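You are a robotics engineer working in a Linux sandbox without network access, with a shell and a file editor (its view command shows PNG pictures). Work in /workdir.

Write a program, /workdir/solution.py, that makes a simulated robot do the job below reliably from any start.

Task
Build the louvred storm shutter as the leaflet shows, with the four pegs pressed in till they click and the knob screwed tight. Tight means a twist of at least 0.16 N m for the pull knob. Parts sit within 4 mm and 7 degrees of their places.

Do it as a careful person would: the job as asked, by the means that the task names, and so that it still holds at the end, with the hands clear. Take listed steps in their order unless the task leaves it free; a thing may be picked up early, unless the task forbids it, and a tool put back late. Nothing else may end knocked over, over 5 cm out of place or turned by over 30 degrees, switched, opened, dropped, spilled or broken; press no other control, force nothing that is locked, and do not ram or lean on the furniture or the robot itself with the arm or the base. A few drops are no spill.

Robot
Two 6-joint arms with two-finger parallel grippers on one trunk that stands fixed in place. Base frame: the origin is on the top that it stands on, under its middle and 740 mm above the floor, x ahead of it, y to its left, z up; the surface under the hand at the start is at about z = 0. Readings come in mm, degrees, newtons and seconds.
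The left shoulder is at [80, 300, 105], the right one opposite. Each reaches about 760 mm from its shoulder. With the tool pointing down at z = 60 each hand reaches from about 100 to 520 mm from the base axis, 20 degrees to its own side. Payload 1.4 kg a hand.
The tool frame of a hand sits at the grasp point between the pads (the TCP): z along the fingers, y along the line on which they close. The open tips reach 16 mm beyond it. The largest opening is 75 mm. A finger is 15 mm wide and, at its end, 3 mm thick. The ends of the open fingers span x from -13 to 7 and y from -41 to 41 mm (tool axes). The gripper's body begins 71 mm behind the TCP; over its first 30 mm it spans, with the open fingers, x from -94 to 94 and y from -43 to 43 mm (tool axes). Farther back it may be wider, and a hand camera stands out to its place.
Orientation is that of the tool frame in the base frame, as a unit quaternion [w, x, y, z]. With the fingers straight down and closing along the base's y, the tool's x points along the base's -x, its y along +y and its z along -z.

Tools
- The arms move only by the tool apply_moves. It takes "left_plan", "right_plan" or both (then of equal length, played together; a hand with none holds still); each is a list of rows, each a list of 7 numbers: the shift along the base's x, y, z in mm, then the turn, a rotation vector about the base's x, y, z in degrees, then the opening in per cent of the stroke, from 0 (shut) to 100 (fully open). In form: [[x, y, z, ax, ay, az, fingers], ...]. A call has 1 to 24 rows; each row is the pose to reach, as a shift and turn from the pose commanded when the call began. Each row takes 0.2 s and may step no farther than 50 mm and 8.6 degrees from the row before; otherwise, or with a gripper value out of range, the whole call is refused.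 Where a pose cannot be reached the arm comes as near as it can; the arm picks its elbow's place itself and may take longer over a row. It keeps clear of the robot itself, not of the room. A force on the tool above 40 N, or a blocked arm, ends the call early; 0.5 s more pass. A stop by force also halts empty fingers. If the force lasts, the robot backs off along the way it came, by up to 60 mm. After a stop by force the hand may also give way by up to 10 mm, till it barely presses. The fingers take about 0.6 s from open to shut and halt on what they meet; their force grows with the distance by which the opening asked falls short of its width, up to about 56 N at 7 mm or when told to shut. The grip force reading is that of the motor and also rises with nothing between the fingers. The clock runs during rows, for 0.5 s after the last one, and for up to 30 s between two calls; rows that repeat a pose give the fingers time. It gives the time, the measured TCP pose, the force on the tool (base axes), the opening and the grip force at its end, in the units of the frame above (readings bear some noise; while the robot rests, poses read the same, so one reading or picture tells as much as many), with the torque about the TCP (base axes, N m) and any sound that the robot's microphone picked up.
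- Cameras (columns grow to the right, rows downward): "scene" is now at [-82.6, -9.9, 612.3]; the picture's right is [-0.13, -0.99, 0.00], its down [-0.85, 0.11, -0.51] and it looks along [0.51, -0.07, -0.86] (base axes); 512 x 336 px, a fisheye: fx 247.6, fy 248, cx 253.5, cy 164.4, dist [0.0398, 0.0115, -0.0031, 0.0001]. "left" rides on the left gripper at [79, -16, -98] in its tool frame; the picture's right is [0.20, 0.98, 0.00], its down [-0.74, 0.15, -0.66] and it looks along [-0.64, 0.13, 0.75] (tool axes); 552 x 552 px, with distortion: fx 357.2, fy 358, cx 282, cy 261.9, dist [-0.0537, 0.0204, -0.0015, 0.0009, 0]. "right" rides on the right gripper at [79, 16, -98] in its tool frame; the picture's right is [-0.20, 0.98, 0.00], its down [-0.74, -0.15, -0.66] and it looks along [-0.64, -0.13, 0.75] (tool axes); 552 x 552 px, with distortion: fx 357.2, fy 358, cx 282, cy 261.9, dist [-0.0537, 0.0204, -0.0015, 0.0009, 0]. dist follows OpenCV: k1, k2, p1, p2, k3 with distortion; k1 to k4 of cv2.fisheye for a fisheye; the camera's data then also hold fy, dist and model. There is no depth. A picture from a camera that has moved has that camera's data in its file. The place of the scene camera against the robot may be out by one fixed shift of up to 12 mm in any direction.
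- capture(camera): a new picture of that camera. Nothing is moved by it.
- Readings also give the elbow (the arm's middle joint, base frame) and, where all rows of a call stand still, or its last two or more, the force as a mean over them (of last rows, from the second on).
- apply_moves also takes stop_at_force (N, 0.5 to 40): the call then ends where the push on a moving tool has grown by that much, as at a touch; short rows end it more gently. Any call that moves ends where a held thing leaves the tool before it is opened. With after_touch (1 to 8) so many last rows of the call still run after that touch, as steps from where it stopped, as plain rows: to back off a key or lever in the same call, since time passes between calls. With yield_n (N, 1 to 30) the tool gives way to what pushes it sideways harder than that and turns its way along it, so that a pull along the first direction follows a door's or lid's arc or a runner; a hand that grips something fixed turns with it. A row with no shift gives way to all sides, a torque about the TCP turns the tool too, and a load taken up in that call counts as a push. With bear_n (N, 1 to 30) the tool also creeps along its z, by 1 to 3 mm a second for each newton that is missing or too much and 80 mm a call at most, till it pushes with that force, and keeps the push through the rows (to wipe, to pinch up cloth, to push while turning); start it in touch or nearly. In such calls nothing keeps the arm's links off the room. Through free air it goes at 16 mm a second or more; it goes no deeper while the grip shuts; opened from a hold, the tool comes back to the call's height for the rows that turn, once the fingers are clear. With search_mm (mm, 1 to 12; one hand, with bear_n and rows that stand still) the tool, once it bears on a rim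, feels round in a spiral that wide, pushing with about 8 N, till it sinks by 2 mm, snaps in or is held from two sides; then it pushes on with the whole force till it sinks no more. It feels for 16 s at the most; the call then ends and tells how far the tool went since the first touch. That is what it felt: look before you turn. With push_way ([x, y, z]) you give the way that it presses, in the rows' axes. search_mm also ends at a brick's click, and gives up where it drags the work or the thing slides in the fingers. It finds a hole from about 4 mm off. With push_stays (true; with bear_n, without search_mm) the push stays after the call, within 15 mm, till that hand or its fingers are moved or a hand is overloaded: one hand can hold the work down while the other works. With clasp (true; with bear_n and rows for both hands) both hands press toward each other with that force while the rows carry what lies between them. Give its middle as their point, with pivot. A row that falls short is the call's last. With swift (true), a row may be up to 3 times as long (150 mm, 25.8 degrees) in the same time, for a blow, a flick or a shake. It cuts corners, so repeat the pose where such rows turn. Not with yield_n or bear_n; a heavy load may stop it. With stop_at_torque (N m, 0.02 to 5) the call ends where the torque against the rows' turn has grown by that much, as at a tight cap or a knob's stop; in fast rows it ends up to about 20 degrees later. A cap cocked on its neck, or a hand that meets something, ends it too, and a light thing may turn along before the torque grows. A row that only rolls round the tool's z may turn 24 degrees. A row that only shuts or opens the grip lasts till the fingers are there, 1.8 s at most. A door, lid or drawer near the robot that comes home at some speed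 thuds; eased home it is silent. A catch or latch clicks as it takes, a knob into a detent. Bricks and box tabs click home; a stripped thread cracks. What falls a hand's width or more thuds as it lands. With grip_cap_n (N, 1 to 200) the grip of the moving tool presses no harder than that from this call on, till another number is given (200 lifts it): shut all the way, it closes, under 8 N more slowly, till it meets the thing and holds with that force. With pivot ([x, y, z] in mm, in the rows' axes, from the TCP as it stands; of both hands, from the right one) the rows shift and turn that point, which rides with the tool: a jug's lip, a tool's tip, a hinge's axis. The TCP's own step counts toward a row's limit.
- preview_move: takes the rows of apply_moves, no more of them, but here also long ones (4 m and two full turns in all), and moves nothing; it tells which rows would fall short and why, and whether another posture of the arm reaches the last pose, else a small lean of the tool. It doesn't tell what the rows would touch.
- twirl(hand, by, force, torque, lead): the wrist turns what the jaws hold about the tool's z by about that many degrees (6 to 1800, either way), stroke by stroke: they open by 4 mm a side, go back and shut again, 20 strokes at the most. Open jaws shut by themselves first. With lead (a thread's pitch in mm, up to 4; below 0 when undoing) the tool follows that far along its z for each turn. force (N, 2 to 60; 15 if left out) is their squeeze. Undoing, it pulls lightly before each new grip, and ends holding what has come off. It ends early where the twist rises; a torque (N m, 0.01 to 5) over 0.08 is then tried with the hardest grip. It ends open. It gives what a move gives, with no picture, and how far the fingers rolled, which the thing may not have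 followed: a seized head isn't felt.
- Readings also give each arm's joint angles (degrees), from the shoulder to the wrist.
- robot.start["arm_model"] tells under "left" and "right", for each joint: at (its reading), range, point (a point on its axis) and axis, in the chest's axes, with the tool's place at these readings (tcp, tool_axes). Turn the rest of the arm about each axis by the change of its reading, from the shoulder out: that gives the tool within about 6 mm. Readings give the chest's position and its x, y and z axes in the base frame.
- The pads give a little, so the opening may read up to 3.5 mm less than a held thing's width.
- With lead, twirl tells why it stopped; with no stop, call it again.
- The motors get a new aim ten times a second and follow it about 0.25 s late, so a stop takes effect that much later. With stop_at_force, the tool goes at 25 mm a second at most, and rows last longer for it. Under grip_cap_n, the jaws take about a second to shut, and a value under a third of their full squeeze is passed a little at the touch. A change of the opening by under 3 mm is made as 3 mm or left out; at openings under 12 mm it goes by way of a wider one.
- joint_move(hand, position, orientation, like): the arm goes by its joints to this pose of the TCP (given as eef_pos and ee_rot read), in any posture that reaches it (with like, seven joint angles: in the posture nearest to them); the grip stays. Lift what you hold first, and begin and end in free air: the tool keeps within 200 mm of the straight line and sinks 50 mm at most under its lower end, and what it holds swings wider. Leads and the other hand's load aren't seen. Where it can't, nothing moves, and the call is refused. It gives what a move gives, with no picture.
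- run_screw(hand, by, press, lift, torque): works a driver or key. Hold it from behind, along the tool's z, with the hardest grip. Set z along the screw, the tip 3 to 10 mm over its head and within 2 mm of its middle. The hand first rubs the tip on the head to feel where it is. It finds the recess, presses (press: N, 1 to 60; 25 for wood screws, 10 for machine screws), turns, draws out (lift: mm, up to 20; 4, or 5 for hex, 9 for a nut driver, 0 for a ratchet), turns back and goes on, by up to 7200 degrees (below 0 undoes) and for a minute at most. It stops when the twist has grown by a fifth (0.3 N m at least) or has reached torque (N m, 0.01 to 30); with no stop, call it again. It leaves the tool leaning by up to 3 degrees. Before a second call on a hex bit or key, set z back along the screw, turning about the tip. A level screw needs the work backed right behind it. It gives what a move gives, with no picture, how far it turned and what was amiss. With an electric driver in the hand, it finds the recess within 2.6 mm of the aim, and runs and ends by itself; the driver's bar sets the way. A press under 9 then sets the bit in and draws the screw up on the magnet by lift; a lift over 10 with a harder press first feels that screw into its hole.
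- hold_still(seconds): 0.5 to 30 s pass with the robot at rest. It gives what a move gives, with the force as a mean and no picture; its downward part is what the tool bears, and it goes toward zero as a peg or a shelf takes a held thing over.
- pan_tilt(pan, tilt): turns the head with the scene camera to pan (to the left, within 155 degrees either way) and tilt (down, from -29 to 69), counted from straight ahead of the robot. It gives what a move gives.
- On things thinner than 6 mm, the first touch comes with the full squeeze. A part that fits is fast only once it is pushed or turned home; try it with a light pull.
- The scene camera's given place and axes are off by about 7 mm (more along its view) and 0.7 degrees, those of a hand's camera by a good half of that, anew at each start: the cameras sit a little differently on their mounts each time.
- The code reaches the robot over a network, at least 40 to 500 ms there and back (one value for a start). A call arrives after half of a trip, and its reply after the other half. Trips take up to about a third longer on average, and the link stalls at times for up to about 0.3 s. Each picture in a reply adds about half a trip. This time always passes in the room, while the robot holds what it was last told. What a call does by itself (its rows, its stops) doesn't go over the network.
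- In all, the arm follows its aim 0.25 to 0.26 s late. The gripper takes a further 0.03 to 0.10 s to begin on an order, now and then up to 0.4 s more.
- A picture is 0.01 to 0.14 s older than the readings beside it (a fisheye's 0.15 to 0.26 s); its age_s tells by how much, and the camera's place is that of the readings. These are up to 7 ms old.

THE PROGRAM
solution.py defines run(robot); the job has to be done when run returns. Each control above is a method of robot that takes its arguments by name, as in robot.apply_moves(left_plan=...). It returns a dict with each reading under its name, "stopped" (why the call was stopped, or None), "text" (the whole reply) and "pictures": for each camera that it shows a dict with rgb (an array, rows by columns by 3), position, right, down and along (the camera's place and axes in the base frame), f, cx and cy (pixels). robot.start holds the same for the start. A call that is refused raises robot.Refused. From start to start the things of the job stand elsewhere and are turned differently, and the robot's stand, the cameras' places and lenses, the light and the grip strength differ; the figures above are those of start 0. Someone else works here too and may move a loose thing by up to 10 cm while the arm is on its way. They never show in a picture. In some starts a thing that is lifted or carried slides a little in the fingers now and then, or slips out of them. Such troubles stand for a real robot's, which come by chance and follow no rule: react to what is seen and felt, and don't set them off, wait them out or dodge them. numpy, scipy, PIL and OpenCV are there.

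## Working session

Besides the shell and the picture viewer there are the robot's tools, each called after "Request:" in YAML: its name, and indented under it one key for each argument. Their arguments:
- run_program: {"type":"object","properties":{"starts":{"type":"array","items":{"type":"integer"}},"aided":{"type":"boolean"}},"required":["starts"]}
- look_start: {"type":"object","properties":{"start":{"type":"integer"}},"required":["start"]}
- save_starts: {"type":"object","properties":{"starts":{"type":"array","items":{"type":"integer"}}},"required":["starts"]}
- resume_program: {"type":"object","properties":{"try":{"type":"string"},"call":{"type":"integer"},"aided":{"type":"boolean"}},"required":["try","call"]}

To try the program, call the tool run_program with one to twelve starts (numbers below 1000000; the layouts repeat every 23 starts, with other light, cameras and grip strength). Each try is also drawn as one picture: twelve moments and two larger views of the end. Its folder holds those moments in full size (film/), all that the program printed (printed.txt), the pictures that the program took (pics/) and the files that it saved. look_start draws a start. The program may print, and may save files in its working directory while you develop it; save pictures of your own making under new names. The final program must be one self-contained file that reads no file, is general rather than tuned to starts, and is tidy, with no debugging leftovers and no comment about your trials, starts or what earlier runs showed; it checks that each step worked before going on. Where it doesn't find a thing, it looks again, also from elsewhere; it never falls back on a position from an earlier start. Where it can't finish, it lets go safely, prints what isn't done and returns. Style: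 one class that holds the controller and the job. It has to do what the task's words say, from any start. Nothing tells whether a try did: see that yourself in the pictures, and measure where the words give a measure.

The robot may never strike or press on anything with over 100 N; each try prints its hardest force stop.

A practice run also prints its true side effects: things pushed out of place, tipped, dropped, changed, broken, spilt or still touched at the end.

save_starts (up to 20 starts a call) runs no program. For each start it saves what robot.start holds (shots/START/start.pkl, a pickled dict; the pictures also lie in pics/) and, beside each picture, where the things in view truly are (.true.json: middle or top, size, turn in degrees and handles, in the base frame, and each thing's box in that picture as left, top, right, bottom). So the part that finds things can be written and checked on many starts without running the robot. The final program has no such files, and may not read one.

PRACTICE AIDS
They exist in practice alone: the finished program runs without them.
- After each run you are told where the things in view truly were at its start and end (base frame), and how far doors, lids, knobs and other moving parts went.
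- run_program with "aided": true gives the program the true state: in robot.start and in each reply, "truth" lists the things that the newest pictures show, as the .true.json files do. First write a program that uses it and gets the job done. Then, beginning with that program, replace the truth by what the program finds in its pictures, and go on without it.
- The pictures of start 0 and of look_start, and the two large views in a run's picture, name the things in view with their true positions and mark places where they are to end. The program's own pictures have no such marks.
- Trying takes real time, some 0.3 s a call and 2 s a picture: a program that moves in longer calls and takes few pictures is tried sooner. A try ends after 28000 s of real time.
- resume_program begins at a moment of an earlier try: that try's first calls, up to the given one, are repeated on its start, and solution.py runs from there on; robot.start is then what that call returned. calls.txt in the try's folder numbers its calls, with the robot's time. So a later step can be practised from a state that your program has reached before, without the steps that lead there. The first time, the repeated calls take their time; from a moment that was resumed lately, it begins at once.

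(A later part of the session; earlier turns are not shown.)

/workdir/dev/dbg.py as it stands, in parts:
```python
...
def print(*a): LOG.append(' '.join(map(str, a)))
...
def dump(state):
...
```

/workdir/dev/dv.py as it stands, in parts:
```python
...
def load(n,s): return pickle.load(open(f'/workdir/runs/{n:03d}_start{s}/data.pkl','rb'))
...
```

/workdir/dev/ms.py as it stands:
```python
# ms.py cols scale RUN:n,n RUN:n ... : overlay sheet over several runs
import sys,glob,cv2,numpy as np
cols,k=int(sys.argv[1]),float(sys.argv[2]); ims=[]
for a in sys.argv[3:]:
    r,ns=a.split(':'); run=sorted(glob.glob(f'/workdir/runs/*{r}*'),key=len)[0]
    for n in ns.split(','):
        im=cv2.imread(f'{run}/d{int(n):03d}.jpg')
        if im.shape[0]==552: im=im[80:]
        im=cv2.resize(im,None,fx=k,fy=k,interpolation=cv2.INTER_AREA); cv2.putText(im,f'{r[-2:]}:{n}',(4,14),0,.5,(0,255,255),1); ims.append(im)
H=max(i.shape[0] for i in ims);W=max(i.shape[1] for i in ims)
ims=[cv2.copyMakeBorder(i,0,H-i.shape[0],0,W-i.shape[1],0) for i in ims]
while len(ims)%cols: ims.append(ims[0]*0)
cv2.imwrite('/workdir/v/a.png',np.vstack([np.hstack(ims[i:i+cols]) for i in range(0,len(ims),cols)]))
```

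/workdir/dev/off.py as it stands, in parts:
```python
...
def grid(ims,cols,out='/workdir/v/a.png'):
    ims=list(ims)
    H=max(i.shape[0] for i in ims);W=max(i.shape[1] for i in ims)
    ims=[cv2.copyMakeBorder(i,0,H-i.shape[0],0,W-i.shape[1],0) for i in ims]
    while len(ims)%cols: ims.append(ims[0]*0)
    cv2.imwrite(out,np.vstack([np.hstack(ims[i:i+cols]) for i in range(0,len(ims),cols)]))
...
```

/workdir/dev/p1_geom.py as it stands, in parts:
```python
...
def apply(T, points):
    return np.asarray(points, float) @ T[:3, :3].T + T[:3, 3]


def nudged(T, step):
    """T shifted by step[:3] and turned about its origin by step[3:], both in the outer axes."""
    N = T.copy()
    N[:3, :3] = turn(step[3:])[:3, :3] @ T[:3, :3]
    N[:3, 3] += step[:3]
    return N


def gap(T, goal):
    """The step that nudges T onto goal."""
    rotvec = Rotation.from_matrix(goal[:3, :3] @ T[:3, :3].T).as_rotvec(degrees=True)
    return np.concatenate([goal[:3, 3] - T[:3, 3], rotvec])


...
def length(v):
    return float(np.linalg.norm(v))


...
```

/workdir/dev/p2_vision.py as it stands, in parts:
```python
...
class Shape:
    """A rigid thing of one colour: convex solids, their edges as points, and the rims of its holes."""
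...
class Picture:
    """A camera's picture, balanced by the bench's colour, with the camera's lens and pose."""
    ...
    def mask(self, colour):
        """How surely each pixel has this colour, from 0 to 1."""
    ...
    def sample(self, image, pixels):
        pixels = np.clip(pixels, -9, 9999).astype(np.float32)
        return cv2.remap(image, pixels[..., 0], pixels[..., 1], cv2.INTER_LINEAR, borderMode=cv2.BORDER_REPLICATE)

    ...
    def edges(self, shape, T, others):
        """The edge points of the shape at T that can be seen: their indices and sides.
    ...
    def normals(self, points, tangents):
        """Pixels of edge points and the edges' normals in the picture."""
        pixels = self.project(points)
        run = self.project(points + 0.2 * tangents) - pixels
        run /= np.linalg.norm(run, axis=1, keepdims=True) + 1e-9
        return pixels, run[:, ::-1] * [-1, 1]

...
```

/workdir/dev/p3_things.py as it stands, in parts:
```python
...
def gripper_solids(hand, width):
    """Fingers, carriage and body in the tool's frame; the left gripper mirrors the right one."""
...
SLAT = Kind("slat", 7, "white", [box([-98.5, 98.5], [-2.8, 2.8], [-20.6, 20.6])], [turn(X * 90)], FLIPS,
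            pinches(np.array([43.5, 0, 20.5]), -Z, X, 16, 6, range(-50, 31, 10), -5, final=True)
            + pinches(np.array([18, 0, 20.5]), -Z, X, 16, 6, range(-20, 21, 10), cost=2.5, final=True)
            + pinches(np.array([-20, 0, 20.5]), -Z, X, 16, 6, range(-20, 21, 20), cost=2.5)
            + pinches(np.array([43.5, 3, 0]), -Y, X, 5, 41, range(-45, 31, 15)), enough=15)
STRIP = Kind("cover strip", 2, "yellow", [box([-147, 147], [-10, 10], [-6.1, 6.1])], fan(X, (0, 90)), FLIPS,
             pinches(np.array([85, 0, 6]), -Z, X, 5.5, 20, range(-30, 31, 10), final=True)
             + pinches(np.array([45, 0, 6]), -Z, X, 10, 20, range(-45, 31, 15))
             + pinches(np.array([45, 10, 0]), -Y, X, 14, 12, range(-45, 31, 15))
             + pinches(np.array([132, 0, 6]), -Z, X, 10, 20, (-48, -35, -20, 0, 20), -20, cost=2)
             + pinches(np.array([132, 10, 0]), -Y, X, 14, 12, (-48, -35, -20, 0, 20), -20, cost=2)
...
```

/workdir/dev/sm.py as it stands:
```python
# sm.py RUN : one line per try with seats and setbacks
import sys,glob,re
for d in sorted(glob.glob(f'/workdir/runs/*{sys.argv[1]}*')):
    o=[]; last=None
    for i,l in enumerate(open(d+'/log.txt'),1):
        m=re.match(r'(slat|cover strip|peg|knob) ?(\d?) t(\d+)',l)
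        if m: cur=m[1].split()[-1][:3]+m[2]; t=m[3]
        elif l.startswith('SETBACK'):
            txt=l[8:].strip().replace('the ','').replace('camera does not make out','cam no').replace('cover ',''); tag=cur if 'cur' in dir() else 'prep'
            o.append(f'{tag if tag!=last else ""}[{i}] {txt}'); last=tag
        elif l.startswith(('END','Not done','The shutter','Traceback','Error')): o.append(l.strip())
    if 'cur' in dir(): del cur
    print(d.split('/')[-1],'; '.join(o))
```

```bash
cd /workdir/dev; cat p2_vision.py | sed -n 1,290p
```

```text
# ---------------------------------------------------------------- shapes and their fit to pictures

def box(x, y, z):
    return np.array(list(itertools.product(x, y, z)), float)


def prism(outline, x):
    return np.array([[a, y, z] for a in x for y, z in outline], float)


def lathe(profile, centre=(0, 0), sides=20):
    """The corners of a body turned about z; profile lists (radius, z)."""
    a = np.linspace(0, 2 * np.pi, sides, endpoint=False)
    grow = 2 / (1 + math.cos(math.pi / sides))
    return np.array([[centre[0] + r * grow * math.cos(t), centre[1] + r * grow * math.sin(t), z]
                     for r, z in profile for t in a])


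class Shape:
    """A rigid thing of one colour: convex solids, their edges as points, and the rims of its holes."""

    def __init__(self, colour, solids, step=3.0, holes=(), enough=25):
        self.colour, self.solids, self.corners, self.enough = colour, solids, np.vstack(solids), enough
        self.radius = np.linalg.norm(self.corners, axis=1).max()
        self.boxes = np.array([[corners.min(0), corners.max(0)] for corners in solids])
        faces, samples = [], []
        for corners in solids:
            hull = ConvexHull(corners)
            faces.append(np.unique(hull.equations.round(5), axis=0))
            for i, j in itertools.product(range(len(hull.simplices)), range(3)):
                k = hull.neighbors[i, j]
                n1, n2 = hull.equations[i, :3], hull.equations[k, :3]
                if k > i and n1 @ n2 < 0.999:
                    a, b = corners[np.delete(hull.simplices[i], j)]
                    count = max(1, round(length(b - a) / step))
                    samples += [[a + (b - a) * (n + 0.5) / count, unit(b - a), n1, n2] for n in range(count)]
        most = max(map(len, faces))
        self.planes = np.array([np.vstack([f] + [f[:1]] * (most - len(f))) for f in faces], np.float32)
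        rims = []
        for centre, radius, up in holes:
            for t in np.linspace(0, 2 * np.pi, 16, endpoint=False):
                out = np.array([math.cos(t), math.sin(t), 0.0])
                rims.append([centre + radius * out, cross(Z, out), up * Z, -out])
        self.points, self.tangents, self.left, self.right = np.array(samples + rims).transpose(1, 0, 2)
        self.rim = np.arange(len(self.points)) >= len(samples)

    def hit(self, T, origin, rays, margin=0.0):
        """For each ray: how far it goes till it meets the shape at pose T, and the normal there."""
        normals = self.planes[..., :3] @ T[:3, :3].T.astype(np.float32)
        outside = (self.planes[..., :3] @ apply(inverse(T), origin) + self.planes[..., 3] - margin).astype(np.float32)
        slope = np.einsum("sfk,mk->sfm", normals, rays.astype(np.float32), optimize=True)
        slope[np.abs(slope) < 1e-7] = 1e-7
        reach = -outside[..., None] / slope
        entry = np.where(slope < 0, reach, -np.inf)
        near, far = entry.max(1), np.where(slope > 0, reach, np.inf).min(1)
        near[(near > far) | (near < 0)] = np.inf
        solid, each = near.argmin(0), np.arange(len(rays))
        return near[solid, each], normals[solid, entry[solid, :, each].argmax(1)]

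    def footprint(self, T, cell):
        """A filter for maps seen from above that answers to the shape at T, and to nothing round it."""
        half = int(np.linalg.norm(apply(T, self.corners)[:, :2], axis=1).max() / cell) + 8
        inside = np.zeros((2 * half + 1, 2 * half + 1), np.uint8)
        for solid in self.solids:
            outline = np.round((apply(T, solid)[:, 1::-1] / cell + half) * 16).astype(np.int32)
            cv2.fillConvexPoly(inside, cv2.convexHull(outline), 1, shift=4)
        ring = cv2.dilate(inside, np.ones((13, 13))) - cv2.dilate(inside, np.ones((7, 7)))
        return (inside / inside.sum() - ring / ring.sum()).astype(np.float32)


class Picture:
    """A camera's picture, balanced by the bench's colour, with the camera's lens and pose."""

    def __init__(self, data, pose, balance=None):
        self.pose, self.fisheye = pose, data["model"] == "fisheye"
        self.K = np.array([[data["f"], 0, data["cx"]], [0, data["fy"], data["cy"]], [0, 0, 1.0]])
        self.dist = np.asarray(data["dist"], float)
        self.rgb = cv2.GaussianBlur(data["rgb"].astype(np.float32), (0, 0), 0.6)
        self.size = np.array(self.rgb.shape[1::-1])
        log = np.log(self.rgb + 4)
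        red, blue = log[..., 0] - log[..., 1], log[..., 2] - log[..., 1]
        if balance is None:
            bench = (red > 0.15) & (red < 0.55) & (blue < -0.25) & (blue > -0.75)
            balance = (0, 0, 4.7)
            if bench.any():
                balance = np.median(red[bench]) - 0.3, np.median(blue[bench]) + 0.39, np.median(log[bench, 1])
        self.balance, self.wood = balance, unit(np.exp([0.3 + balance[0], 0, balance[1] - 0.39]))
        self.red, self.blue, self.light = red - balance[0], blue - balance[1], log[..., 1]
        self.masks = {}

    def mask(self, colour):
        """How surely each pixel has this colour, from 0 to 1."""
        if colour not in self.masks:
            def over(value, threshold, width):
                return np.clip((value - threshold) / width + 0.5, 0, 1)
            red, blue = self.red, self.blue
            if colour == "teal":
                mask = over(-red, 0.36, 0.3)
            elif colour == "yellow":
                mask = over(-blue, 0.72, 0.25)
            elif colour in ("brown", "dark brown"):
                mask = over(red + 0.77 * blue, 0.075, 0.09) * over(red, 0.14, 0.1)
                if self.fisheye or colour == "dark brown":
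                    dark = over(self.balance[2] - self.light, 1.0, 0.3)
                    mask = np.maximum(mask, dark * over(red, 0.3, 0.12) * over(blue, -0.75, 0.2))
            elif colour == "wood":
                mask = over(-np.abs(red - 0.27), -0.17, 0.06) * over(-np.abs(blue + 0.4), -0.16, 0.06)
            elif colour == "pale":
                wood = self.mask("wood")
                usual = cv2.blur(self.light * wood, (101, 101)) / (cv2.blur(wood, (101, 101)) + 1e-4)
                mask = over(self.light - usual - 2 * (red - 0.3), 0.22, 0.35) * wood
            elif colour == "bright":
                mask = self.mask("white") * over(self.light - cv2.blur(self.light, (9, 9)), 0.1, 0.25)
            elif colour == "white":
                mask = over(blue, -0.27, 0.14) * over(red, -0.16, 0.15) * over(-red, -0.2, 0.12)
            else:
                mask = over(-self.light, -4.55, 0.3) * over(blue, -0.3, 0.15) * over(red, -0.25, 0.15)
            self.masks[colour] = mask.astype(np.float32)
        return self.masks[colour]

    def project(self, points):
        """Pixels of points given in the base frame; far outside the picture for what it cannot show."""
        p = apply(inverse(self.pose), points)
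        ahead = np.maximum(p[..., 2], 1e-3)
        x, y = p[..., 0] / ahead, p[..., 1] / ahead
        r2, k = x * x + y * y + 1e-12, self.dist
        if self.fisheye:
            t = np.arctan(np.sqrt(r2))
            scale = t * (1 + k[0] * t ** 2 + k[1] * t ** 4 + k[2] * t ** 6 + k[3] * t ** 8) / np.sqrt(r2)
            x, y = x * scale, y * scale
        else:
            r2 = np.minimum(r2, 2.0)
            scale = 1 + k[0] * r2 + k[1] * r2 ** 2 + k[4] * r2 ** 3
            near = r2 < 2.0
            x, y = (x * scale + near * (2 * k[2] * x * y + k[3] * (r2 + 2 * x * x)),
                    y * scale + near * (2 * k[3] * x * y + k[2] * (r2 + 2 * y * y)))
        return np.stack([self.K[0, 0] * x + self.K[0, 2], self.K[1, 1] * y + self.K[1, 2]], -1)

    def rays(self, pixels):
        undistort = cv2.fisheye.undistortPoints if self.fisheye else cv2.undistortPoints
        flat = undistort(np.asarray(pixels, float).reshape(-1, 1, 2), self.K, self.dist)[:, 0]
        rays = np.column_stack([flat, np.ones(len(flat))]) @ self.pose[:3, :3].T
        return rays / np.linalg.norm(rays, axis=1, keepdims=True)

    def on_level(self, pixels, z):
        """Where the sight lines of these pixels meet the height z."""
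        rays, eye = self.rays(pixels), self.pose[:3, 3]
        return eye + rays * ((z - eye[2]) / np.minimum(rays[:, 2], -0.02))[:, None]

    def shows(self, pixels, border=3):
        return ((pixels >= border) & (pixels <= self.size - 1 - border)).all(-1)

    def sample(self, image, pixels):
        pixels = np.clip(pixels, -9, 9999).astype(np.float32)
        return cv2.remap(image, pixels[..., 0], pixels[..., 1], cv2.INTER_LINEAR, borderMode=cv2.BORDER_REPLICATE)

    def hidden(self, points, others, slack=1.0, margin=0.0):
        """Which points lie behind one of the others, a list of (shape, pose), grown by the margin."""
        eye = self.pose[:3, 3]
        depth = np.linalg.norm(points - eye, axis=1)
        covered = np.zeros(len(points), bool)
        for shape, T in others if len(points) else ():
            covered |= shape.hit(T, eye, (points - eye) / depth[:, None], margin)[0] < depth - slack
        return covered

    def edges(self, shape, T, others):
        """The edge points of the shape at T that can be seen: their indices and sides.

        The side is 1 or -1 for a point of the outline (which way the shape lies), and 0 for a crease.
        """
        eye = self.pose[:3, 3]
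        points = apply(T, shape.points)
        depth = np.linalg.norm(points - eye, axis=1)
        sight = (points - eye) / depth[:, None]
        own = sight @ T[:3, :3]
        facing1, facing2 = (own * shape.left).sum(1), (own * shape.right).sum(1)
        sharp = (shape.left * shape.right).sum(1) < 0.6
        wanted = np.where(shape.rim, facing1 < -0.25, (facing1 * facing2 < 0) | (sharp & (facing1 < 0)))
        across = cross(sight, shape.tangents @ T[:3, :3].T)
        spread = np.linalg.norm(across, axis=1)
        index = np.flatnonzero(wanted & (spread > 0.15) & self.shows(self.project(points)))
        if not len(index):
            return index, index
        depth, points = depth[index], points[index]
        probes = sight[index] + np.array([-2.2, -0.4, 0.4, 2.2])[:, None, None] * (
            across[index] / spread[index, None] / self.K[0, 0])
        far, normal = shape.hit(T, eye, probes.reshape(-1, 3))
        far, normal = far.reshape(4, -1), normal.reshape(4, -1, 3)
        met = np.isfinite(far)
        seen = (far[1:3] > depth - 2.5).any(0) & (far[1:3] > depth - 6).all(0) & met[1:3].any(0)
        outline = (met[0] == met[1]) & (met[2] == met[3]) & (met[1] != met[2])
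        far = np.minimum(far, 1e5)
        crease = met.all(0) & ((normal[1] * normal[2]).sum(1) < 0.7) & (
            (normal[0] * normal[1]).sum(1) > 0.9) & ((normal[2] * normal[3]).sum(1) > 0.9)
        seen &= outline | (crease & (shape.colour != "dark")) | shape.rim[index]
        for other, U in others:
            near = other.hit(U, eye, probes[[0, 3]].reshape(-1, 3))[0].reshape(2, -1)
            seen &= (near > depth - 1.5).all(0)
            if other.colour == shape.colour:
                outline &= np.isinf(near).all(0)
        side = np.where(outline, np.where(met[2], 1, -1), 0)
        return index[seen], side[seen]

    def seek_edges(self, colour, pixels, across, side, reach):
        """Looks along each normal for the edge; gives its offset in pixels and how clear it is."""
        pitch = 0.5 if reach < 8 else 1.0
        wing = round(2 / pitch)
        offsets = np.arange(-round(reach / pitch) - wing - 1, round(reach / pitch) + wing + 2) * pitch
        line = pixels[:, None] + offsets[:, None] * across[:, None]
        along = across[:, None, ::-1] * [1, -1]
        rgb = sum(self.sample(self.rgb, line + along * k) for k in (-1.2, 0, 1.2)) / 3
        if colour == "brown":  # by hue rather than by brightness, which shadows change as much
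            rgb = 4 * rgb - 3.45 * (rgb @ self.wood)[..., None] * self.wood
        slope, belongs = np.linalg.norm(rgb[:, wing + 1:1 - wing] - rgb[:, wing - 1:-wing - 1], axis=2) / (2 * pitch), 0
        for shade in (colour, "dark brown") if colour == "brown" else (colour,):
            member = sum(self.sample(self.mask(shade), line + along * k) for k in (-1.2, 0, 1.2)) / 3
            before, after = member[:, :-2 * wing], member[:, 2 * wing:]
            belongs = np.maximum(belongs, np.where(side[:, None], side[:, None] * (after - before), 0.7 * np.maximum(before, after)))
        if reach < 6 and colour == "white":
            belongs = np.maximum(belongs, 0.4 * np.minimum(before, after))
        peak = (slope[:, 1:-1] >= slope[:, :-2]) & (slope[:, 1:-1] > slope[:, 2:])
        offsets = offsets[wing + 1:-wing - 1]
        clear = (belongs * slope ** 2 / (slope ** 2 + 30))[:, 1:-1] * peak
        clear *= self.shows(line[:, wing + 1:-wing - 1], 1)
        best, each = (clear * np.exp(-0.5 * (offsets / reach) ** 2)).argmax(1), np.arange(len(pixels))
        a, b, c = (slope[each, best + k] for k in range(3))
        between = np.clip(0.5 * (a - c) / np.minimum(a - 2 * b + c, -1e-6), -0.5, 0.5)
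        return offsets[best] + between * pitch, clear[each, best]

    def normals(self, points, tangents):
        """Pixels of edge points and the edges' normals in the picture."""
        pixels = self.project(points)
        run = self.project(points + 0.2 * tangents) - pixels
        run /= np.linalg.norm(run, axis=1, keepdims=True) + 1e-9
        return pixels, run[:, ::-1] * [-1, 1]

    def fit(self, shape, guess, doubt, others=(), reach=12.0, start=None):
        """Moves the shape onto the picture's edges; doubt is the covariance of the guess (see spread)."""
        T, trust = guess if start is None else start, np.linalg.inv(doubt)
        result = Fit(guess, np.zeros((6, 6)), np.zeros(1, bool), np.zeros(1, bool))
        reaches = [reach * 0.6 ** n for n in range(9) if reach * 0.6 ** n > 3] + [3.0, 2.0]
        seen_at = None
        for reach in reaches:
            if seen_at is None or np.abs(self.project(apply(T, shape.points[index])) - seen_at).max() > 2:
                index, side = self.edges(shape, T, others)
                if len(index) < 6:
                    return result
                seen_at = self.project(apply(T, shape.points[index]))
            use = (side != 0) | (reach < 6) | ((side != 0).sum() < 12)
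            local, tangents = shape.points[index[use]], shape.tangents[index[use]] @ T[:3, :3].T
            pixels, across = self.normals(apply(T, local), tangents)
            offset, clear = self.seek_edges(shape.colour, pixels, across, side[use], reach)
            found = pixels + across * offset[:, None]
            for scale in (0.5, 0.3, 0.2):
                points = apply(T, local)
                pixels = self.project(points)
                miss = ((found - pixels) * across).sum(1)
                rate = np.column_stack([((self.project(points + 0.1 * e) - pixels) * across).sum(1) * 10
                                        for e in np.eye(3)])
                J = np.hstack([rate, np.radians(cross(points - T[:3, 3], rate))])
                sigma = max(0.5, reach * scale)
                weight = clear * (clear > 0.12) / (1 + (miss / sigma) ** 2) ** 2 / sigma ** 2
                weight /= 2 + len(miss) / 60
                evidence = J.T @ (J * weight[:, None])
                T = nudged(T, np.linalg.solve(evidence + trust, J.T @ (weight * miss) + trust @ gap(T, guess)))
        good = (clear > 0.12) & (np.abs(miss) < max(1.2, 0.6 * np.median(np.linalg.norm(rate, axis=1))))
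        result = Fit(T, evidence, good, np.abs(shape.tangents[index[use], 0]) < 0.7)
        result.marks = pixels, found, good, index[use], across
        return result


class Fit:
    """A fitted pose, the inverse covariance that the picture lends it, and the edge points that agree.

    ends is their share among the edges that cross the shape's x axis, and so place a long part lengthwise;
    amiss counts the points of those edges that do not agree.
    """

    def __init__(self, pose, evidence, good, crosswise):
        self.pose, self.evidence, self.count, self.share = pose, evidence, good.sum(), good.mean()
        self.ends, self.amiss = good[crosswise].sum() / max(crosswise.sum(), 8), (~good[crosswise]).sum()

    def worth(self):
        return self.count * self.share
```

```bash
cd /workdir/dev; cat dbg.py; python sm.py 041; ls /workdir; ls /workdir/runs 2>/dev/null | tail -3
```

```text
# ======== development only
import pickle, time, traceback, os
np.set_printoptions(precision=2, suppress=True, linewidth=170)
_print = print; LOG = []
def print(*a): LOG.append(' '.join(map(str, a)))
import io, base64, zlib
class Counted:
    def __init__(s, robot, n=0): s.robot, s.calls, s.start, s.Refused = robot, n, robot.start, robot.Refused
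    def __getattr__(s, name):
        f = getattr(s.robot, name)
        def call(**k): s.calls += 1; return f(**k)
        return call
def statics():
    d = {}
    for k, v in globals().items():
        if isinstance(v, Shape) or k in ('Arm', 'Thing', 'Seat', 'Place', 'Grasp'): d[k] = v
    return d
def dump(state):
    ids = {id(v): k for k, v in statics().items()}
    def conv(o):
        if id(o) in ids: return ('static', ids[id(o)])
        if isinstance(o, (Arm, Thing, Place, Grasp)):
            if id(o) not in seen: seen[id(o)] = len(objs); objs.append(None); objs[seen[id(o)]] = (type(o).__name__, conv(o.__dict__))
            return ('obj', seen[id(o)])
        if isinstance(o, dict): return ('dict', [(conv(k), conv(v)) for k, v in o.items()])
        if isinstance(o, (list, tuple, set)): return (type(o).__name__, [conv(v) for v in o])
        return ('raw', o)
    seen, objs = {}, []; top = conv(state)
    return zlib.compress(pickle.dumps((top, objs)))
def undump(blob):
    top, objs = pickle.loads(zlib.decompress(blob)); S = statics(); made = [object.__new__(S[k]) for k, _ in objs]
    def conv(o):
        k, v = o
        return {'static': lambda: S[v], 'obj': lambda: made[v], 'dict': lambda: {conv(a): conv(b) for a, b in v}, 'raw': lambda: v,
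                'list': lambda: [conv(a) for a in v], 'tuple': lambda: tuple(conv(a) for a in v), 'set': lambda: {conv(a) for a in v}}[k]()
    for m, (_, d) in zip(made, objs): m.__dict__.update(conv(d))
    return conv(top)
CK = None
class Dev(ShutterBuilder):
    def checkpoint(s, name):
        if not hasattr(s.robot, 'calls'): return
        state = {k: v for k, v in s.__dict__.items() if k not in ('robot', 'guard', 'grippers', 'outlooks', 'pic', 'last', 'seen')}
        open(f'ck_{s.robot.calls}_{name.replace(" ", "")}.bin', 'wb').write(dump(state))
    def fill(s, seat):
        s.checkpoint(seat.name); print(seat.name, f't{s.t:.0f} call{s.robot.calls}'); super().fill(seat)
    def restore(s):
        s.__dict__.update(undump(base64.b64decode(CK))); s.robot.calls = CK_CALL; [x.__dict__.setdefault('shaky', False) for x in s.things]; [x.__dict__.setdefault('trail', []) for x in s.arms]; [setattr(x, 'done', x.part is not None) for x in s.seats if not hasattr(x, 'done')]; s.balances = {k: v for k, v in s.balances.items() if len(v) == 3}
        for n, x in enumerate(s.seats):
            if not hasattr(x, 'beneath'): x.beneath = s.seats[:7] if x.kind is STRIP else [s.seats[7 + (n - 9) // 2]] if x.kind is PEG else ()
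    n = 0; t = 0; truth = {}; store = []; texts = []; moves = []
    def take_readings(s, reply):
        s.t = reply['t']; s.last = reply; s.texts.append(reply['text'])
        return super().take_readings(reply)
    def photograph(s, arm):
        s.flush()
        data = s.robot.capture(camera=arm.hand)
        s.seen = data.get('truth', [])
        data = data['pictures'][arm.hand]
        p = Picture(data, arm.pose() @ arm.mount, s.balances.get(arm.hand)); s.balances[arm.hand] = p.balance
        s.n += 1; p.fits = []; p.tag = f'{s.n} {arm.hand[0]} t{s.t:.0f}'; s.pic = p
        s.store.append(dict(n=s.n, hand=arm.hand, data=data, pose=p.pose, balance=p.balance, width=arm.width, tool=arm.pose(), q=arm.q, meas=[]))
        return p
    def play(s, arm, aims, **o):
        q0 = arm.q
        try: return super().play(arm, aims, **o)
        finally:
            extra = [l for l in s.last['text'].split('\n') if not l.startswith(('t:', 'left_', 'right_', 'chest', 'head')) and 'joints allow' not in l and 'stops so far' not in l]
            s.moves.append(f"t{s.t:.1f} {arm.hand[0]} rows{len(aims)} q{arm.q.round(1)} lead{(aims[-1] - arm.q).round(1)} p{arm.pose()[:3, 3].round(1)} F{s.last[arm.hand + '_wrist_force']} w{arm.width} {' '.join(extra)}")
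            if extra: print('   TEXT', s.t, extra)
    def flush(s):
        p = getattr(s, 'pic', None)
        if p is None: return
        im = np.clip(p.rgb[..., ::-1] * 1.2, 0, 255).astype(np.uint8).copy()
        for f in p.fits:
            if hasattr(f, 'marks'):
                for x, g in zip(f.marks[0], f.marks[2]):
                    cv2.circle(im, tuple(np.round(np.clip(x, -999, 999) * 8).astype(int).tolist()), 8, (0, 255, 0) if g else (0, 0, 255), -1, cv2.LINE_AA, 3)
        if not p.fisheye: im = im[::-1, ::-1].copy()
        cv2.putText(im, p.tag, (5, 24), 0, .9, (0, 255, 255), 2)
        cv2.imwrite(f'd{s.n:03d}.jpg', im); s.pic = None
    def measure(s, arm, picture, thing, doubt, *aa, **kw):
        g = thing.pose.copy(); c0 = picture.pose.copy(); t0 = time.process_time(); real = picture.fit; fits = []
        def spy(*a, **k): fits.append(real(*a, **k)); return fits[-1]
        picture.fit = spy; f = super().measure(arm, picture, thing, doubt, *aa, **kw); del picture.fit
        b = f or max(fits, key=Fit.worth); picture.fits.append(b); name = name_of(thing.shape)
        s.store[-1]['meas'].append(dict(name=name, guess=g, doubt=doubt, cam=c0, fit=b.pose, ok=f is not None, count=b.count, share=b.share))
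        print(f'   #{s.n} {arm.hand[0]} {name}{"*" if thing is arm.load else ""} {"ok" if f else "NO"} n{b.count} {b.share:.2f}/{b.ends:.1f} x{len(fits)} d', gap(g, b.pose).round(1), f'{time.process_time() - t0:.1f}s')
        return f
    def settle(s, arm, goal, *a, **k):
        t = s.t; e = gap(arm.pose(), goal); ok = super().settle(arm, goal, *a, **k)
        if VERBOSE: print(f'   settle {arm.hand[0]} {ok} {s.t - t:.0f}s', e.round(1), '->', gap(arm.pose(), goal).round(1))
        return ok
    def route(s, arm, goal, room, *a):
        t0 = time.process_time(); p = super().route(arm, goal, room, *a)
        if VERBOSE or p is None: print(f'   route {arm.hand[0]} t{s.t:.0f}', goal.round(), None if p is None else len(p), f'{time.process_time() - t0:.1f}s')
        return p
    def balks(s, arm, path, opening):
        r = super().balks(arm, path, opening); s.nb = getattr(s, 'nb', 0) + 1
        if r.any(): print('   balks', arm.hand[0], r.astype(int), np.round(path[-1]))
        return r
    def overview(s):
        s.flush(); p = super().overview(); s.n += 1; p.fits = []; p.tag = f'{s.n} scene t{s.t:.0f}'; s.pic = p
        return p
    def survey(s):
        super().survey()
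        print('  survey', [(name_of(t.shape), t.pose[:2, 3].round().tolist()) for t in s.things if t.shape in (FRAME, STRIP, PEG, KNOB, RACK, BLOCK, REST, LEAFLET)])
    def best_plan(s, parts, seat):
        t0 = time.process_time(); part, chain = super().best_plan(parts, seat)
        gs = seat.kind.grasps
        print('  plan', '>'.join('@' + str(c.pose[:2, 3].round()) if isinstance(c, Place) else c[0].hand[0].upper() + str(gs.index(c[1]) if c[1] in gs else 'h') for c in chain), f't{s.t:.0f} {time.process_time() - t0:.1f}s')
        return part, chain
    def forget(s, part):
        print('  forget', part.shape.name, part.pose[:3, 3].round()); super().forget(part)
    def look_at(s, point, distance, target=None):
        print('  look_at', point.round(), target and target.shape.name); super().look_at(point, distance, target)
def name_of(shape): return getattr(shape, 'name', '?')
VERBOSE = False
def run(robot):
    if CK and 'left_joint angles' not in robot.start: robot.start = robot.hold_still(seconds=0.5)
    d = Dev(Counted(robot))
    if CK: d.restore()
    try: d.build()
    except Exception: print(traceback.format_exc()[-500:])
    d.flush(); print('END t', d.t); open('log.txt', 'w').write('\n'.join(LOG) + '\n'); _print('\n'.join(l for l in LOG if not l.startswith('  '))[-300:])
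    open('moves.txt', 'w').write('\n'.join(d.moves)); open('texts.txt', 'w').write('\n\n'.join(d.texts))
    pickle.dump(d.store, open('store.pkl', 'wb'))
041_start100 str1[218] left arm cannot reach; peg4[557] peg is not where it was; [565] something is in way of right hand; [578] peg is not where it was; [604] peg is not where it was; The shutter is built.; END t 1854.6
041_start84 str2[296] strip is not in its seat; peg3[449] no hand can bring a peg to its seat; The shutter is built.; END t 2035.7
041_start85 peg4[581] peg has not clicked; The shutter is built.; END t 1904.3
041_start86 sla2[51] right arm was stopped: stopped in row 9 (right hand): held thing left tool; commanded pose is now measured one; [60] no hand can bring a slat to its seat; sla4[123] slat is not where it was; [138] slat is not where it was; [145] slat is not where it was; [160] left hand missed slat; [174] slat is not where it was; [180] left hand missed slat; [188] slat is not where it was; [202] slat is not where it was; [218] left arm was stopped: stopped in row 8 (left hand): held thing left tool; commanded pose is now measured one; [226] no hand can bring a slat to its seat; [231] no hand can bring a slat to its seat; [236] no hand can bring a slat to its seat; Not done, as no hand can bring a slat to its seat: slat 4, slat 5, slat 6, slat 7, cover strip 1, cover strip 2, peg 1, peg 2, peg 3, peg 4, knob; END t 970.1
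041_start87 sla3[101] slat does not line up; [148] slat is not in its seat; [153] no hand can bring a slat to its seat; [158] no hand can bring a slat to its seat; [163] no hand can bring a slat to its seat; [168] no hand can bring a slat to its seat; [173] no hand can bring a slat to its seat; [199] slat is not where it was; peg3[542] something is in way of right hand; The shutter is built.; END t 2005.9
041_start88 peg2[425] peg has not clicked; The shutter is built.; END t 1919.6
041_start89 sla7[211] right cam no slat in hand; [218] right cam no slat in hand; [225] right cam no slat in hand; The shutter is built.; END t 2348.3
041_start90 The shutter is built.; END t 2077.4
041_start91 sla2[63] slat is not in its seat; [154] slat does not go into its slots; peg4[724] something is in way of right hand; The shutter is built.; END t 2678.6
041_start94 str1[209] right hand missed strip; peg1[283] something is in way of right hand; peg2[342] peg is not where it was; The shutter is built.; END t 1829.2
041_start96 sla4[99] right arm was stopped: out of reach; str1[234] right arm was stopped: stopped in row 8 (right hand): held thing left tool; commanded pose is now measured one; [250] strip is not where it was; str2[278] right hand missed strip; The shutter is built.; END t 1617.6
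041_start97 The shutter is built.; END t 1766.5
dev
dev_old1
pics
runs
shots
solution.py
start0
v
041_start94
041_start96
041_start97
```

```bash
cd /workdir/dev; cat > t52.py <<'E'
import glob,re,sys,numpy as np
for f in sorted(glob.glob('../runs/04*/log.txt')+glob.glob('../runs/039*/log.txt')):
    for l in open(f):
        m=re.match(r'\s+#(\d+) (\w) (slat|cover strip)\* ok n(\d+) ([\d.]+)/([\d.]+) x(\d+) d \[(.*)\]',l)
        if m:
            d=np.array(m[8].split(),float)
            if np.linalg.norm(d[:3])>6.5: print(f.split('/')[2],m[1],m[2],m[3][:5],m[4],m[5],m[6],m[7],d[:3])
E
python t52.py | head -60; ls ../runs | cut -c1-3 | uniq | tail -5
```

```text
039_start69 16 r slat 62 0.77 0.5 44 [14.7 -4.8 -8. ]
039_start69 18 r slat 58 0.83 0.4 44 [20.6  0.7  0.8]
039_start69 22 r slat 52 0.85 0.2 5 [-7.9 -0.2  0. ]
039_start75 40 l slat 93 0.71 0.6 56 [-41.9  11.9  13.6]
039_start76 67 r slat 85 0.87 1.0 16 [-17.2  -1.    0.8]
039_start79 56 r slat 86 0.88 0.8 42 [-13.9   0.8  -0.6]
039_start79 64 r slat 92 0.89 0.7 44 [-11.7   0.2  -0.2]
041_start86 37 r slat 98 0.98 1.0 6 [ 4.9  3.6 -2.3]
041_start87 28 r slat 67 0.79 0.4 5 [ 8.5 -0.6  0.6]
041_start87 29 r slat 72 0.75 0.5 44 [10.  -0.4  0.3]
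041_start87 113 r cover 108 0.92 0.8 15 [-10.6   0.4  -1.4]
041_start89 23 l slat 95 1.00 1.0 1 [ -2.5  -1.4 -18.5]
041_start89 81 l slat 86 0.86 0.7 44 [ 5.5 -0.9 -4.8]
041_start91 21 r slat 50 0.86 0.6 40 [37.1  0.6 -0.1]
041_start91 75 r slat 68 0.92 0.7 5 [ 7.7 -0.6  0.6]
041_start96 34 r slat 110 0.83 0.6 1 [ -0.9  11.4 -11.5]
037
038
039
040
041
```

```bash
cd /workdir/dev; sh lg.sh 041_start89 205 232 150 | head -70; cat lg.sh
```

```text
 #84 r slat* NO n50 0.52/0.6 x17 d [-2.5 -3. 3.8 4.7 -0.7 0. ]
 plan @[328. -34.]>Rh>@[325. -62.] t738
 #85 r slat* NO n11 0.12/0.1 x5 d [-0.2 0.2 -0.2 -0. -0. -0. ]
 #85 r slat* NO n22 0.28/0.0 x17 d [1. -1.2 -3.2 -8.8 1.5 -1.8]
 #85 r slat* NO n11 0.12/0.1 x5 d [-0.2 0.2 -0.2 -0. -0. -0. ]
 #85 r slat* NO n26 0.28/0.1 x17 d [-1. -1.3 0.2 -2.5 1.6 0.6]
SETBACK the right camera does not make out the slat in the hand
slat 7 t760 call451
 plan @[323. -133.]>Rh>@[325. -62.] t760
 #86 r slat* NO n12 0.13/0.1 x5 d [-0. 0. 0. -0. 0. 0.]
 #86 r slat* NO n31 0.50/0.5 x56 d [27.8 -0.4 -1.7 -2.8 4.2 2.6]
 #86 r slat* NO n12 0.13/0.1 x5 d [-0. 0. 0. -0. 0. 0.]
 #86 r slat* NO n27 0.30/0.1 x17 d [2.1 -1.1 -0.2 -2.8 1.3 0.1]
SETBACK the right camera does not make out the slat in the hand
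slat 7 t768 call457
 plan @[327. -135.]>Rh>@[325. -62.] t768
 #87 r slat* NO n9 0.10/0.0 x5 d [-0.2 0.1 -0.1 -0. 0.1 0. ]
 #87 r slat* NO n25 0.27/0.1 x17 d [1.9 -0.9 -0.3 -2.7 1.8 0.7]
 #87 r slat* NO n10 0.11/0.1 x5 d [-0.2 0.1 -0.1 -0. 0.1 0. ]
 #87 r slat* NO n24 0.26/0.1 x17 d [1.9 -1. -0.3 -2.7 1.8 0.6]
SETBACK the right camera does not make out the slat in the hand
 forget slat [472. -416. 20.]
slat 7 t786 call468
 look_at [472. -416. 10.] None
 #88 r frame NO n0 0.00/0.0 x2 d [0. 0. 0. 0. 0. 0.]
 forget knob [300. -450. 14.]
 #88 r slat ok n179 1.00/1.0 x1 d [-0.9 0.9 -2.3 -2.5 -1.3 0.4]
 #88 r knob ok n76 0.86/0.8 x1 d [1.6 1.6 -0.4 1.5 1.1 0.8]
# lg.sh RUN from to : compact log
d=$(ls -d /workdir/runs/*$1 2>/dev/null | head -1); [ -z "$d" ] && d=$(ls -d /workdir/runs/*$1* | head -1)
cut -c1-${4:-130} $d/log.txt | sed -n "$2,$3p" | grep -v 'frame ok' | grep -v balks | grep -v "\['stops so far" | sed 's/  */ /g; s/\[ /[/g; s/ [0-9.]*s$//; s/cover //'
```

```bash
cd /workdir/dev; sh lg.sh 041_start89 190 206 150; python ms.py 4 0.6 041_start89:81,82,83,84,85,86,87,88
```

```text
slat 7 t672 call397
 look_at [218. 474. 29.] slat
 #77 l frame NO n0 0.00/0.0 x2 d [0. 0. 0. 0. 0. 0.]
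 #77 l slat ok n214 0.93/0.9 x1 d [1.7 -1.3 -1. -0.3 0.1 0.1]
 plan @[220. 473.]>L5>R4>@[325. -62.] t680
 #78 l slat ok n192 0.99/1.0 x1 d [-0.1 -0.7 0.2 -0.5 -0.1 0.1]
 #79 l slat ok n206 1.00/1.0 x1 d [-0. -1. 0.3 -0.2 -0.1 -0. ]
 #80 l slat* ok n92 0.99/1.0 x1 d [-0. -0.1 0.7 0. 0.1 -0.1]
 plan @[220. 472.]>Lh>R4>@[325. -62.] t701
 #81 l slat* ok n86 0.86/0.7 x44 d [5.5 -0.9 -4.8 0.4 -0.2 0.5]
 #82 r slat ok n156 0.77/0.6 x44 d [-10.1 0.3 6.8 1.2 -0.7 -0.7]
 #83 r slat ok n141 0.73/0.6 x42 d [-13.8 0.9 12.2 0. 0.1 -0. ]
 #84 r slat* NO n50 0.49/0.7 x44 d [-8.8 0.9 7.4 0.1 0. 0.1]
 #84 r slat* NO n58 0.54/0.7 x56 d [-8.7 -3.4 9.7 5.2 -1.1 -2. ]
 #84 r slat* NO n50 0.49/0.7 x44 d [-8.8 0.9 7.4 0.1 0. 0.1]
 #84 r slat* NO n50 0.52/0.6 x17 d [-2.5 -3. 3.8 4.7 -0.7 0. ]
 plan @[328. -34.]>Rh>@[325. -62.] t738
```

View /workdir/v/a.png

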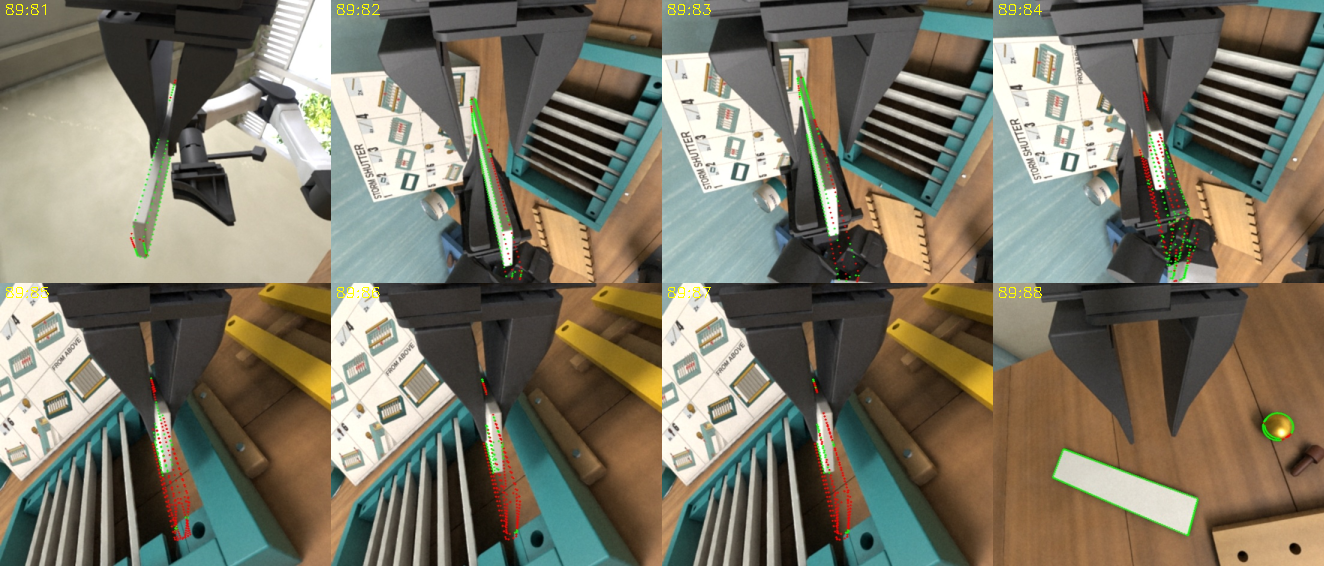

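```bash
cd /workdir/dev; cat t50.py; cat off.py; ls ../runs | cut -c1-3 | uniq -c | tail -12 | tr '\n' ' '; du -sh ../runs
```

```text
from off import *
cases=[('037_start73',86),('036_start56',71),('036_start56',74),('036_start56',82),('037_start71',71),('037_start71',105),('037_start71',107),('036_start47',99),('036_start47',102),('036_start57',12),('037_start61',17)]
for run,n in cases:
    e,p=stored(run,n); m=[m for m in e['meas'] if m['name'] in('cover strip','slat')][-1]; p.pose=m['cam']; sh=STRIP if m['name']!='slat' else SLAT
    others=[(Shape('dark',gripper_solids(e['hand'],round(e['width'])),2.0),e['tool'])]
    total=m['doubt']+spread(m['guess'],.5,.3); along=np.append(m['fit'][:3,0],np.zeros(3)); slack=np.outer(along,along)*25**2
    f0=p.fit(sh,m['guess'],total,others,5,m['fit']); o=[]; t=time.time()
    for reach in (5.9,12):
        fits=[(p.fit(sh,m['guess'],total+slack,others,reach,nudged(m['fit'],along*mm)),mm) for mm in np.arange(-60,61,2.5)]
        for key in (lambda f:f[0].worth(),lambda f:f[0].worth()*(1+f[0].ends)):
            f,mm=max(fits,key=key); o.append(f'{mm:5.1f}>{gap(m["fit"],f.pose)@along:5.1f} {f.share:.2f}/{f.ends:.2f} n{f.count}')
    print(run[-2:],n,f'{f0.share:.2f}/{f0.ends:.2f} n{f0.count} |',' | '.join(o),f'{time.time()-t:.1f}s')
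# offline harness: loads the dev parts
import pickle,glob,json,os,sys,time
for f in ('p1_geom','p2_vision','p3_things','p4_arm'): pass
exec(''.join(open(f'/workdir/dev/{f}.py').read() for f in ('p1_geom','p2_vision','p3_things','p4_arm','p5_motion','p6_seeing','p7_job','p8_build')))
np.set_printoptions(precision=2,suppress=True,linewidth=170)
class FakeRobot:
    Refused=KeyError
    def __init__(s,q): s.start={h+'_joint angles':np.insert(q,2,0) for h in HANDS}; s.start.update({h+'_width':75. for h in HANDS}); s.start['text']=''
def grid(ims,cols,out='/workdir/v/a.png'):
    ims=list(ims)
    H=max(i.shape[0] for i in ims);W=max(i.shape[1] for i in ims)
    ims=[cv2.copyMakeBorder(i,0,H-i.shape[0],0,W-i.shape[1],0) for i in ims]
    while len(ims)%cols: ims.append(ims[0]*0)
    cv2.imwrite(out,np.vstack([np.hstack(ims[i:i+cols]) for i in range(0,len(ims),cols)]))
def mapimage(b,pics,k=.6):
    best=np.ones(MAP.shape[:2]); im=np.zeros(MAP.shape,np.float32)
    for p in pics:
        px=p.project(MAP+12*Z); off=np.abs(2*px/(p.size-1)-1).max(-1); u=off<best; best[u]=off[u]; im[u]=p.sample(p.rgb,px)[u]
    im=np.clip(im[...,::-1]*1.3,0,255).astype(np.uint8)
    for t in b.things:
        if t.shape in (TRUNK,FRAME): continue
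        for so in t.shape.solids[:1 if t.shape is LEAFLET else 9]:
            P=(apply(t.pose,so)[:,1::-1]-MAP[0,0,1::-1])/CELL
            cv2.polylines(im,[cv2.convexHull((P*8).astype(np.int32))],True,(0,255,0) if t.shape is not PEG else (255,255,0),1,cv2.LINE_AA,3)
    c=int((b.frame.pose[1,3]+1100)/2); im=im[:,max(c-390,0):c+300]
    return cv2.resize(im[::-1,::-1],None,fx=k,fy=k,interpolation=cv2.INTER_AREA)

SH={k.name:k for k in (FRAME,SLAT,STRIP,PEG,KNOB,RACK,BLOCK,REST)}; SH.update(leaflet=LEAFLET,trunk=TRUNK,wall=WALL,holder=HOLDER,battens=BATTENS,stud=STUD)
def layout(n):
    b=ShutterBuilder(FakeRobot(RAISED)); L=pickle.load(open(f'/workdir/dev/lay{n}.pkl','rb')); b.bench=L[-1][1]
    b.things=[Thing(SH[k],T@turn(X*-30*(k=='leaflet'))) for k,T in L[:-1]]; b.frame=b.all_of(FRAME)[0]; b.lay_out_seats()
    for a in b.arms: a.errors*=0
    if b.all_of(RACK): b.unpack(b.all_of(RACK)[0])
    return b
def chain_text(b,chain):
    o=[]
    for c in chain[1:-1]:
        if isinstance(c,Place): o.append('@')
        else:
            gs=chain[0].kind.grasps; o.append(c[0].hand[0].upper()+str(gs.index(c[1]) if c[1] in gs else 'h'))
    return '>'.join(o)
import zlib
_src=open('/workdir/dev/dbg.py').read(); exec(_src[_src.index('def statics'):_src.index('CK = None')])
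def ckload(run,name,index=0):
    d=sorted(glob.glob(f'/workdir/runs/*{run}*'),key=len)[0]
    f=sorted(glob.glob(f'{d}/ck_*_{name}.bin'),key=lambda f:int(f.split('ck_')[1].split('_')[0]))[index]
    b=ShutterBuilder(FakeRobot(RAISED)); b.__dict__.update(undump(open(f,'rb').read())); [x.__dict__.setdefault('trail', []) for x in b.arms]; [x.__dict__.setdefault('shaky', False) for x in b.things]; return b
def why(b,part,seat):
    kind=part.shape
    print('part',part.pose[:3,3],'x',part.pose[:3,0],'z',part.pose[:3,2],'sure',part.sure,'r',[round(length((part.pose[:3,3]-arm_base(h))[:2])) for h in HANDS])
    print('  near',[(getattr(t.shape,'name','?'),t.pose[:3,3].round().tolist(),round(heading(t.pose[:3,0]))) for t in b.things if t is not part and length(t.pose[:2,3]-part.pose[:2,3])<230])
    for nm,place in (('pick',Place(kind,part.pose)),('seat',seat)):
        for a in b.arms:
            room=b.room(a,[part]); o=[]
            for gi,g in enumerate(kind.grasps):
                if place is seat and not g.final: continue
                t=b.tools_at(place,g); e=b.ease(a,t).min() if len(t) else np.inf
                if e<np.inf: o.append(f'{gi}:{e:.1f}/{b.best_tool(a,room,place,g)[0]:.1f}')
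            print('  ',nm,a.hand,' '.join(o))
def stored(run,n):
    d=sorted(glob.glob(f'/workdir/runs/*{run}*'),key=len)[0]
    if d not in _ST: _ST[d]=pickle.load(open(d+'/store.pkl','rb'))
    e=next(e for e in _ST[d] if e['n']==n); return e,Picture(e['data'],e['pose'],e['balance'])
_ST={}

def _balks(self,arm,path,opening):
    o=[]
    for q in path:
        balls=tool_balls(arm.hand,opening,forward(arm.hand,q)); o.append((self.guard.distances(balls[:,:3])-balls[:,3]).min()<-16)
    return np.array(o)
ShutterBuilder.balks=_balks
      3 030       8 031       1 032       1 033       1 034       6 035      10 036      12 037       1 038      12 039       1 040      12 041 15G	../runs
```

```bash
cd /workdir/dev; cat > t53.py <<'E'
from off import *
import re,off
def stray(p,sh,T,others):
    index,side=p.edges(sh,T,others); index,side=index[side!=0],side[side!=0]
    if not len(index): return 0,0,None
    px,ac=p.normals(apply(T,sh.points[index]),sh.tangents[index]@T[:3,:3].T); ins=px+2.5*ac*side[:,None]
    m=p.sample(p.mask(sh.colour)*(1-p.mask('dark')),ins[None])[0]
    x=sh.points[index,0]; end=np.abs(x)>sh.corners[:,0].max()-16
    return int(((m<.3)&end).sum()),int(end.sum()),(ins,m<.3)
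ims=[];norm=[]
for d in sorted(glob.glob('../runs/03[5-9]_*')+glob.glob('../runs/04*')):
    if not os.path.exists(d+'/store.pkl'): continue
    S=pickle.load(open(d+'/store.pkl','rb'))
    for e in S:
        for m in e['meas']:
            if m['name'] in('slat','cover strip') and m['ok']:
                sl=abs(gap(m['guess'],m['fit'])[:3]@m['fit'][:3,0]); sig=np.sqrt(m['fit'][:3,0]@m['doubt'][:3,:3]@m['fit'][:3,0])
                near=length(m['fit'][:3,3]-e['tool'][:3,3])<150
                big=sl>max(6.5,2.2*sig)
                if near and (big or e['n']%23==0):
                    p=Picture(e['data'],m['cam'],e['balance']); sh=SLAT if m['name']=='slat' else STRIP
                    others=[(Shape('dark',gripper_solids(e['hand'],round(e['width'])),2.0),e['tool'])]
                    a=stray(p,sh,m['fit'],others)
                    if not big: norm.append((a[0],a[1],m['name'][0])); continue
                    back=nudged(m['fit'],np.append(-m['fit'][:3,0]*(gap(m['guess'],m['fit'])[:3]@m['fit'][:3,0]),[0,0,0])); b=stray(p,sh,back,others)
                    im=np.clip(p.rgb[...,::-1]*1.2,0,255).astype(np.uint8).copy()
                    if a[2]:
                        for x,g in zip(*a[2]): cv2.circle(im,tuple(np.round(x).astype(int).tolist()),2,(0,0,255) if g else (0,255,0),-1)
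                    im=cv2.resize(im[::-1,::-1][90:,70:-70],None,fx=.5,fy=.5,interpolation=cv2.INTER_AREA)
                    cv2.putText(im,f"{d[-2:]}:{e['n']} {sl:.0f}mm {b[0]}>{a[0]}/{a[1]}",(2,14),0,.5,(0,255,255),2); ims.append(im)
pickle.dump(ims,open('/tmp/ims.pkl','wb'))
print(len(ims)); 
for k in 'sc':
    n=np.array([x[:2] for x in norm if x[2]==k]); print(k,len(n),np.percentile(n[:,0],[50,75,90,95,99]),np.percentile(n[:,0]/np.maximum(n[:,1],1),[50,75,90,95,99]))
grid(ims[:40],8)
E
time python t53.py
```

```text
54
s 91 [ 2.   8.  14.  16.5 22.1] [0.05 0.44 0.62 0.68 0.8 ]
c 32 [ 1.    8.5  11.   11.45 14.07] [0.05 0.34 0.45 0.5  0.52]
real	0m15.063s
user	0m8.230s
sys	0m4.382s
```

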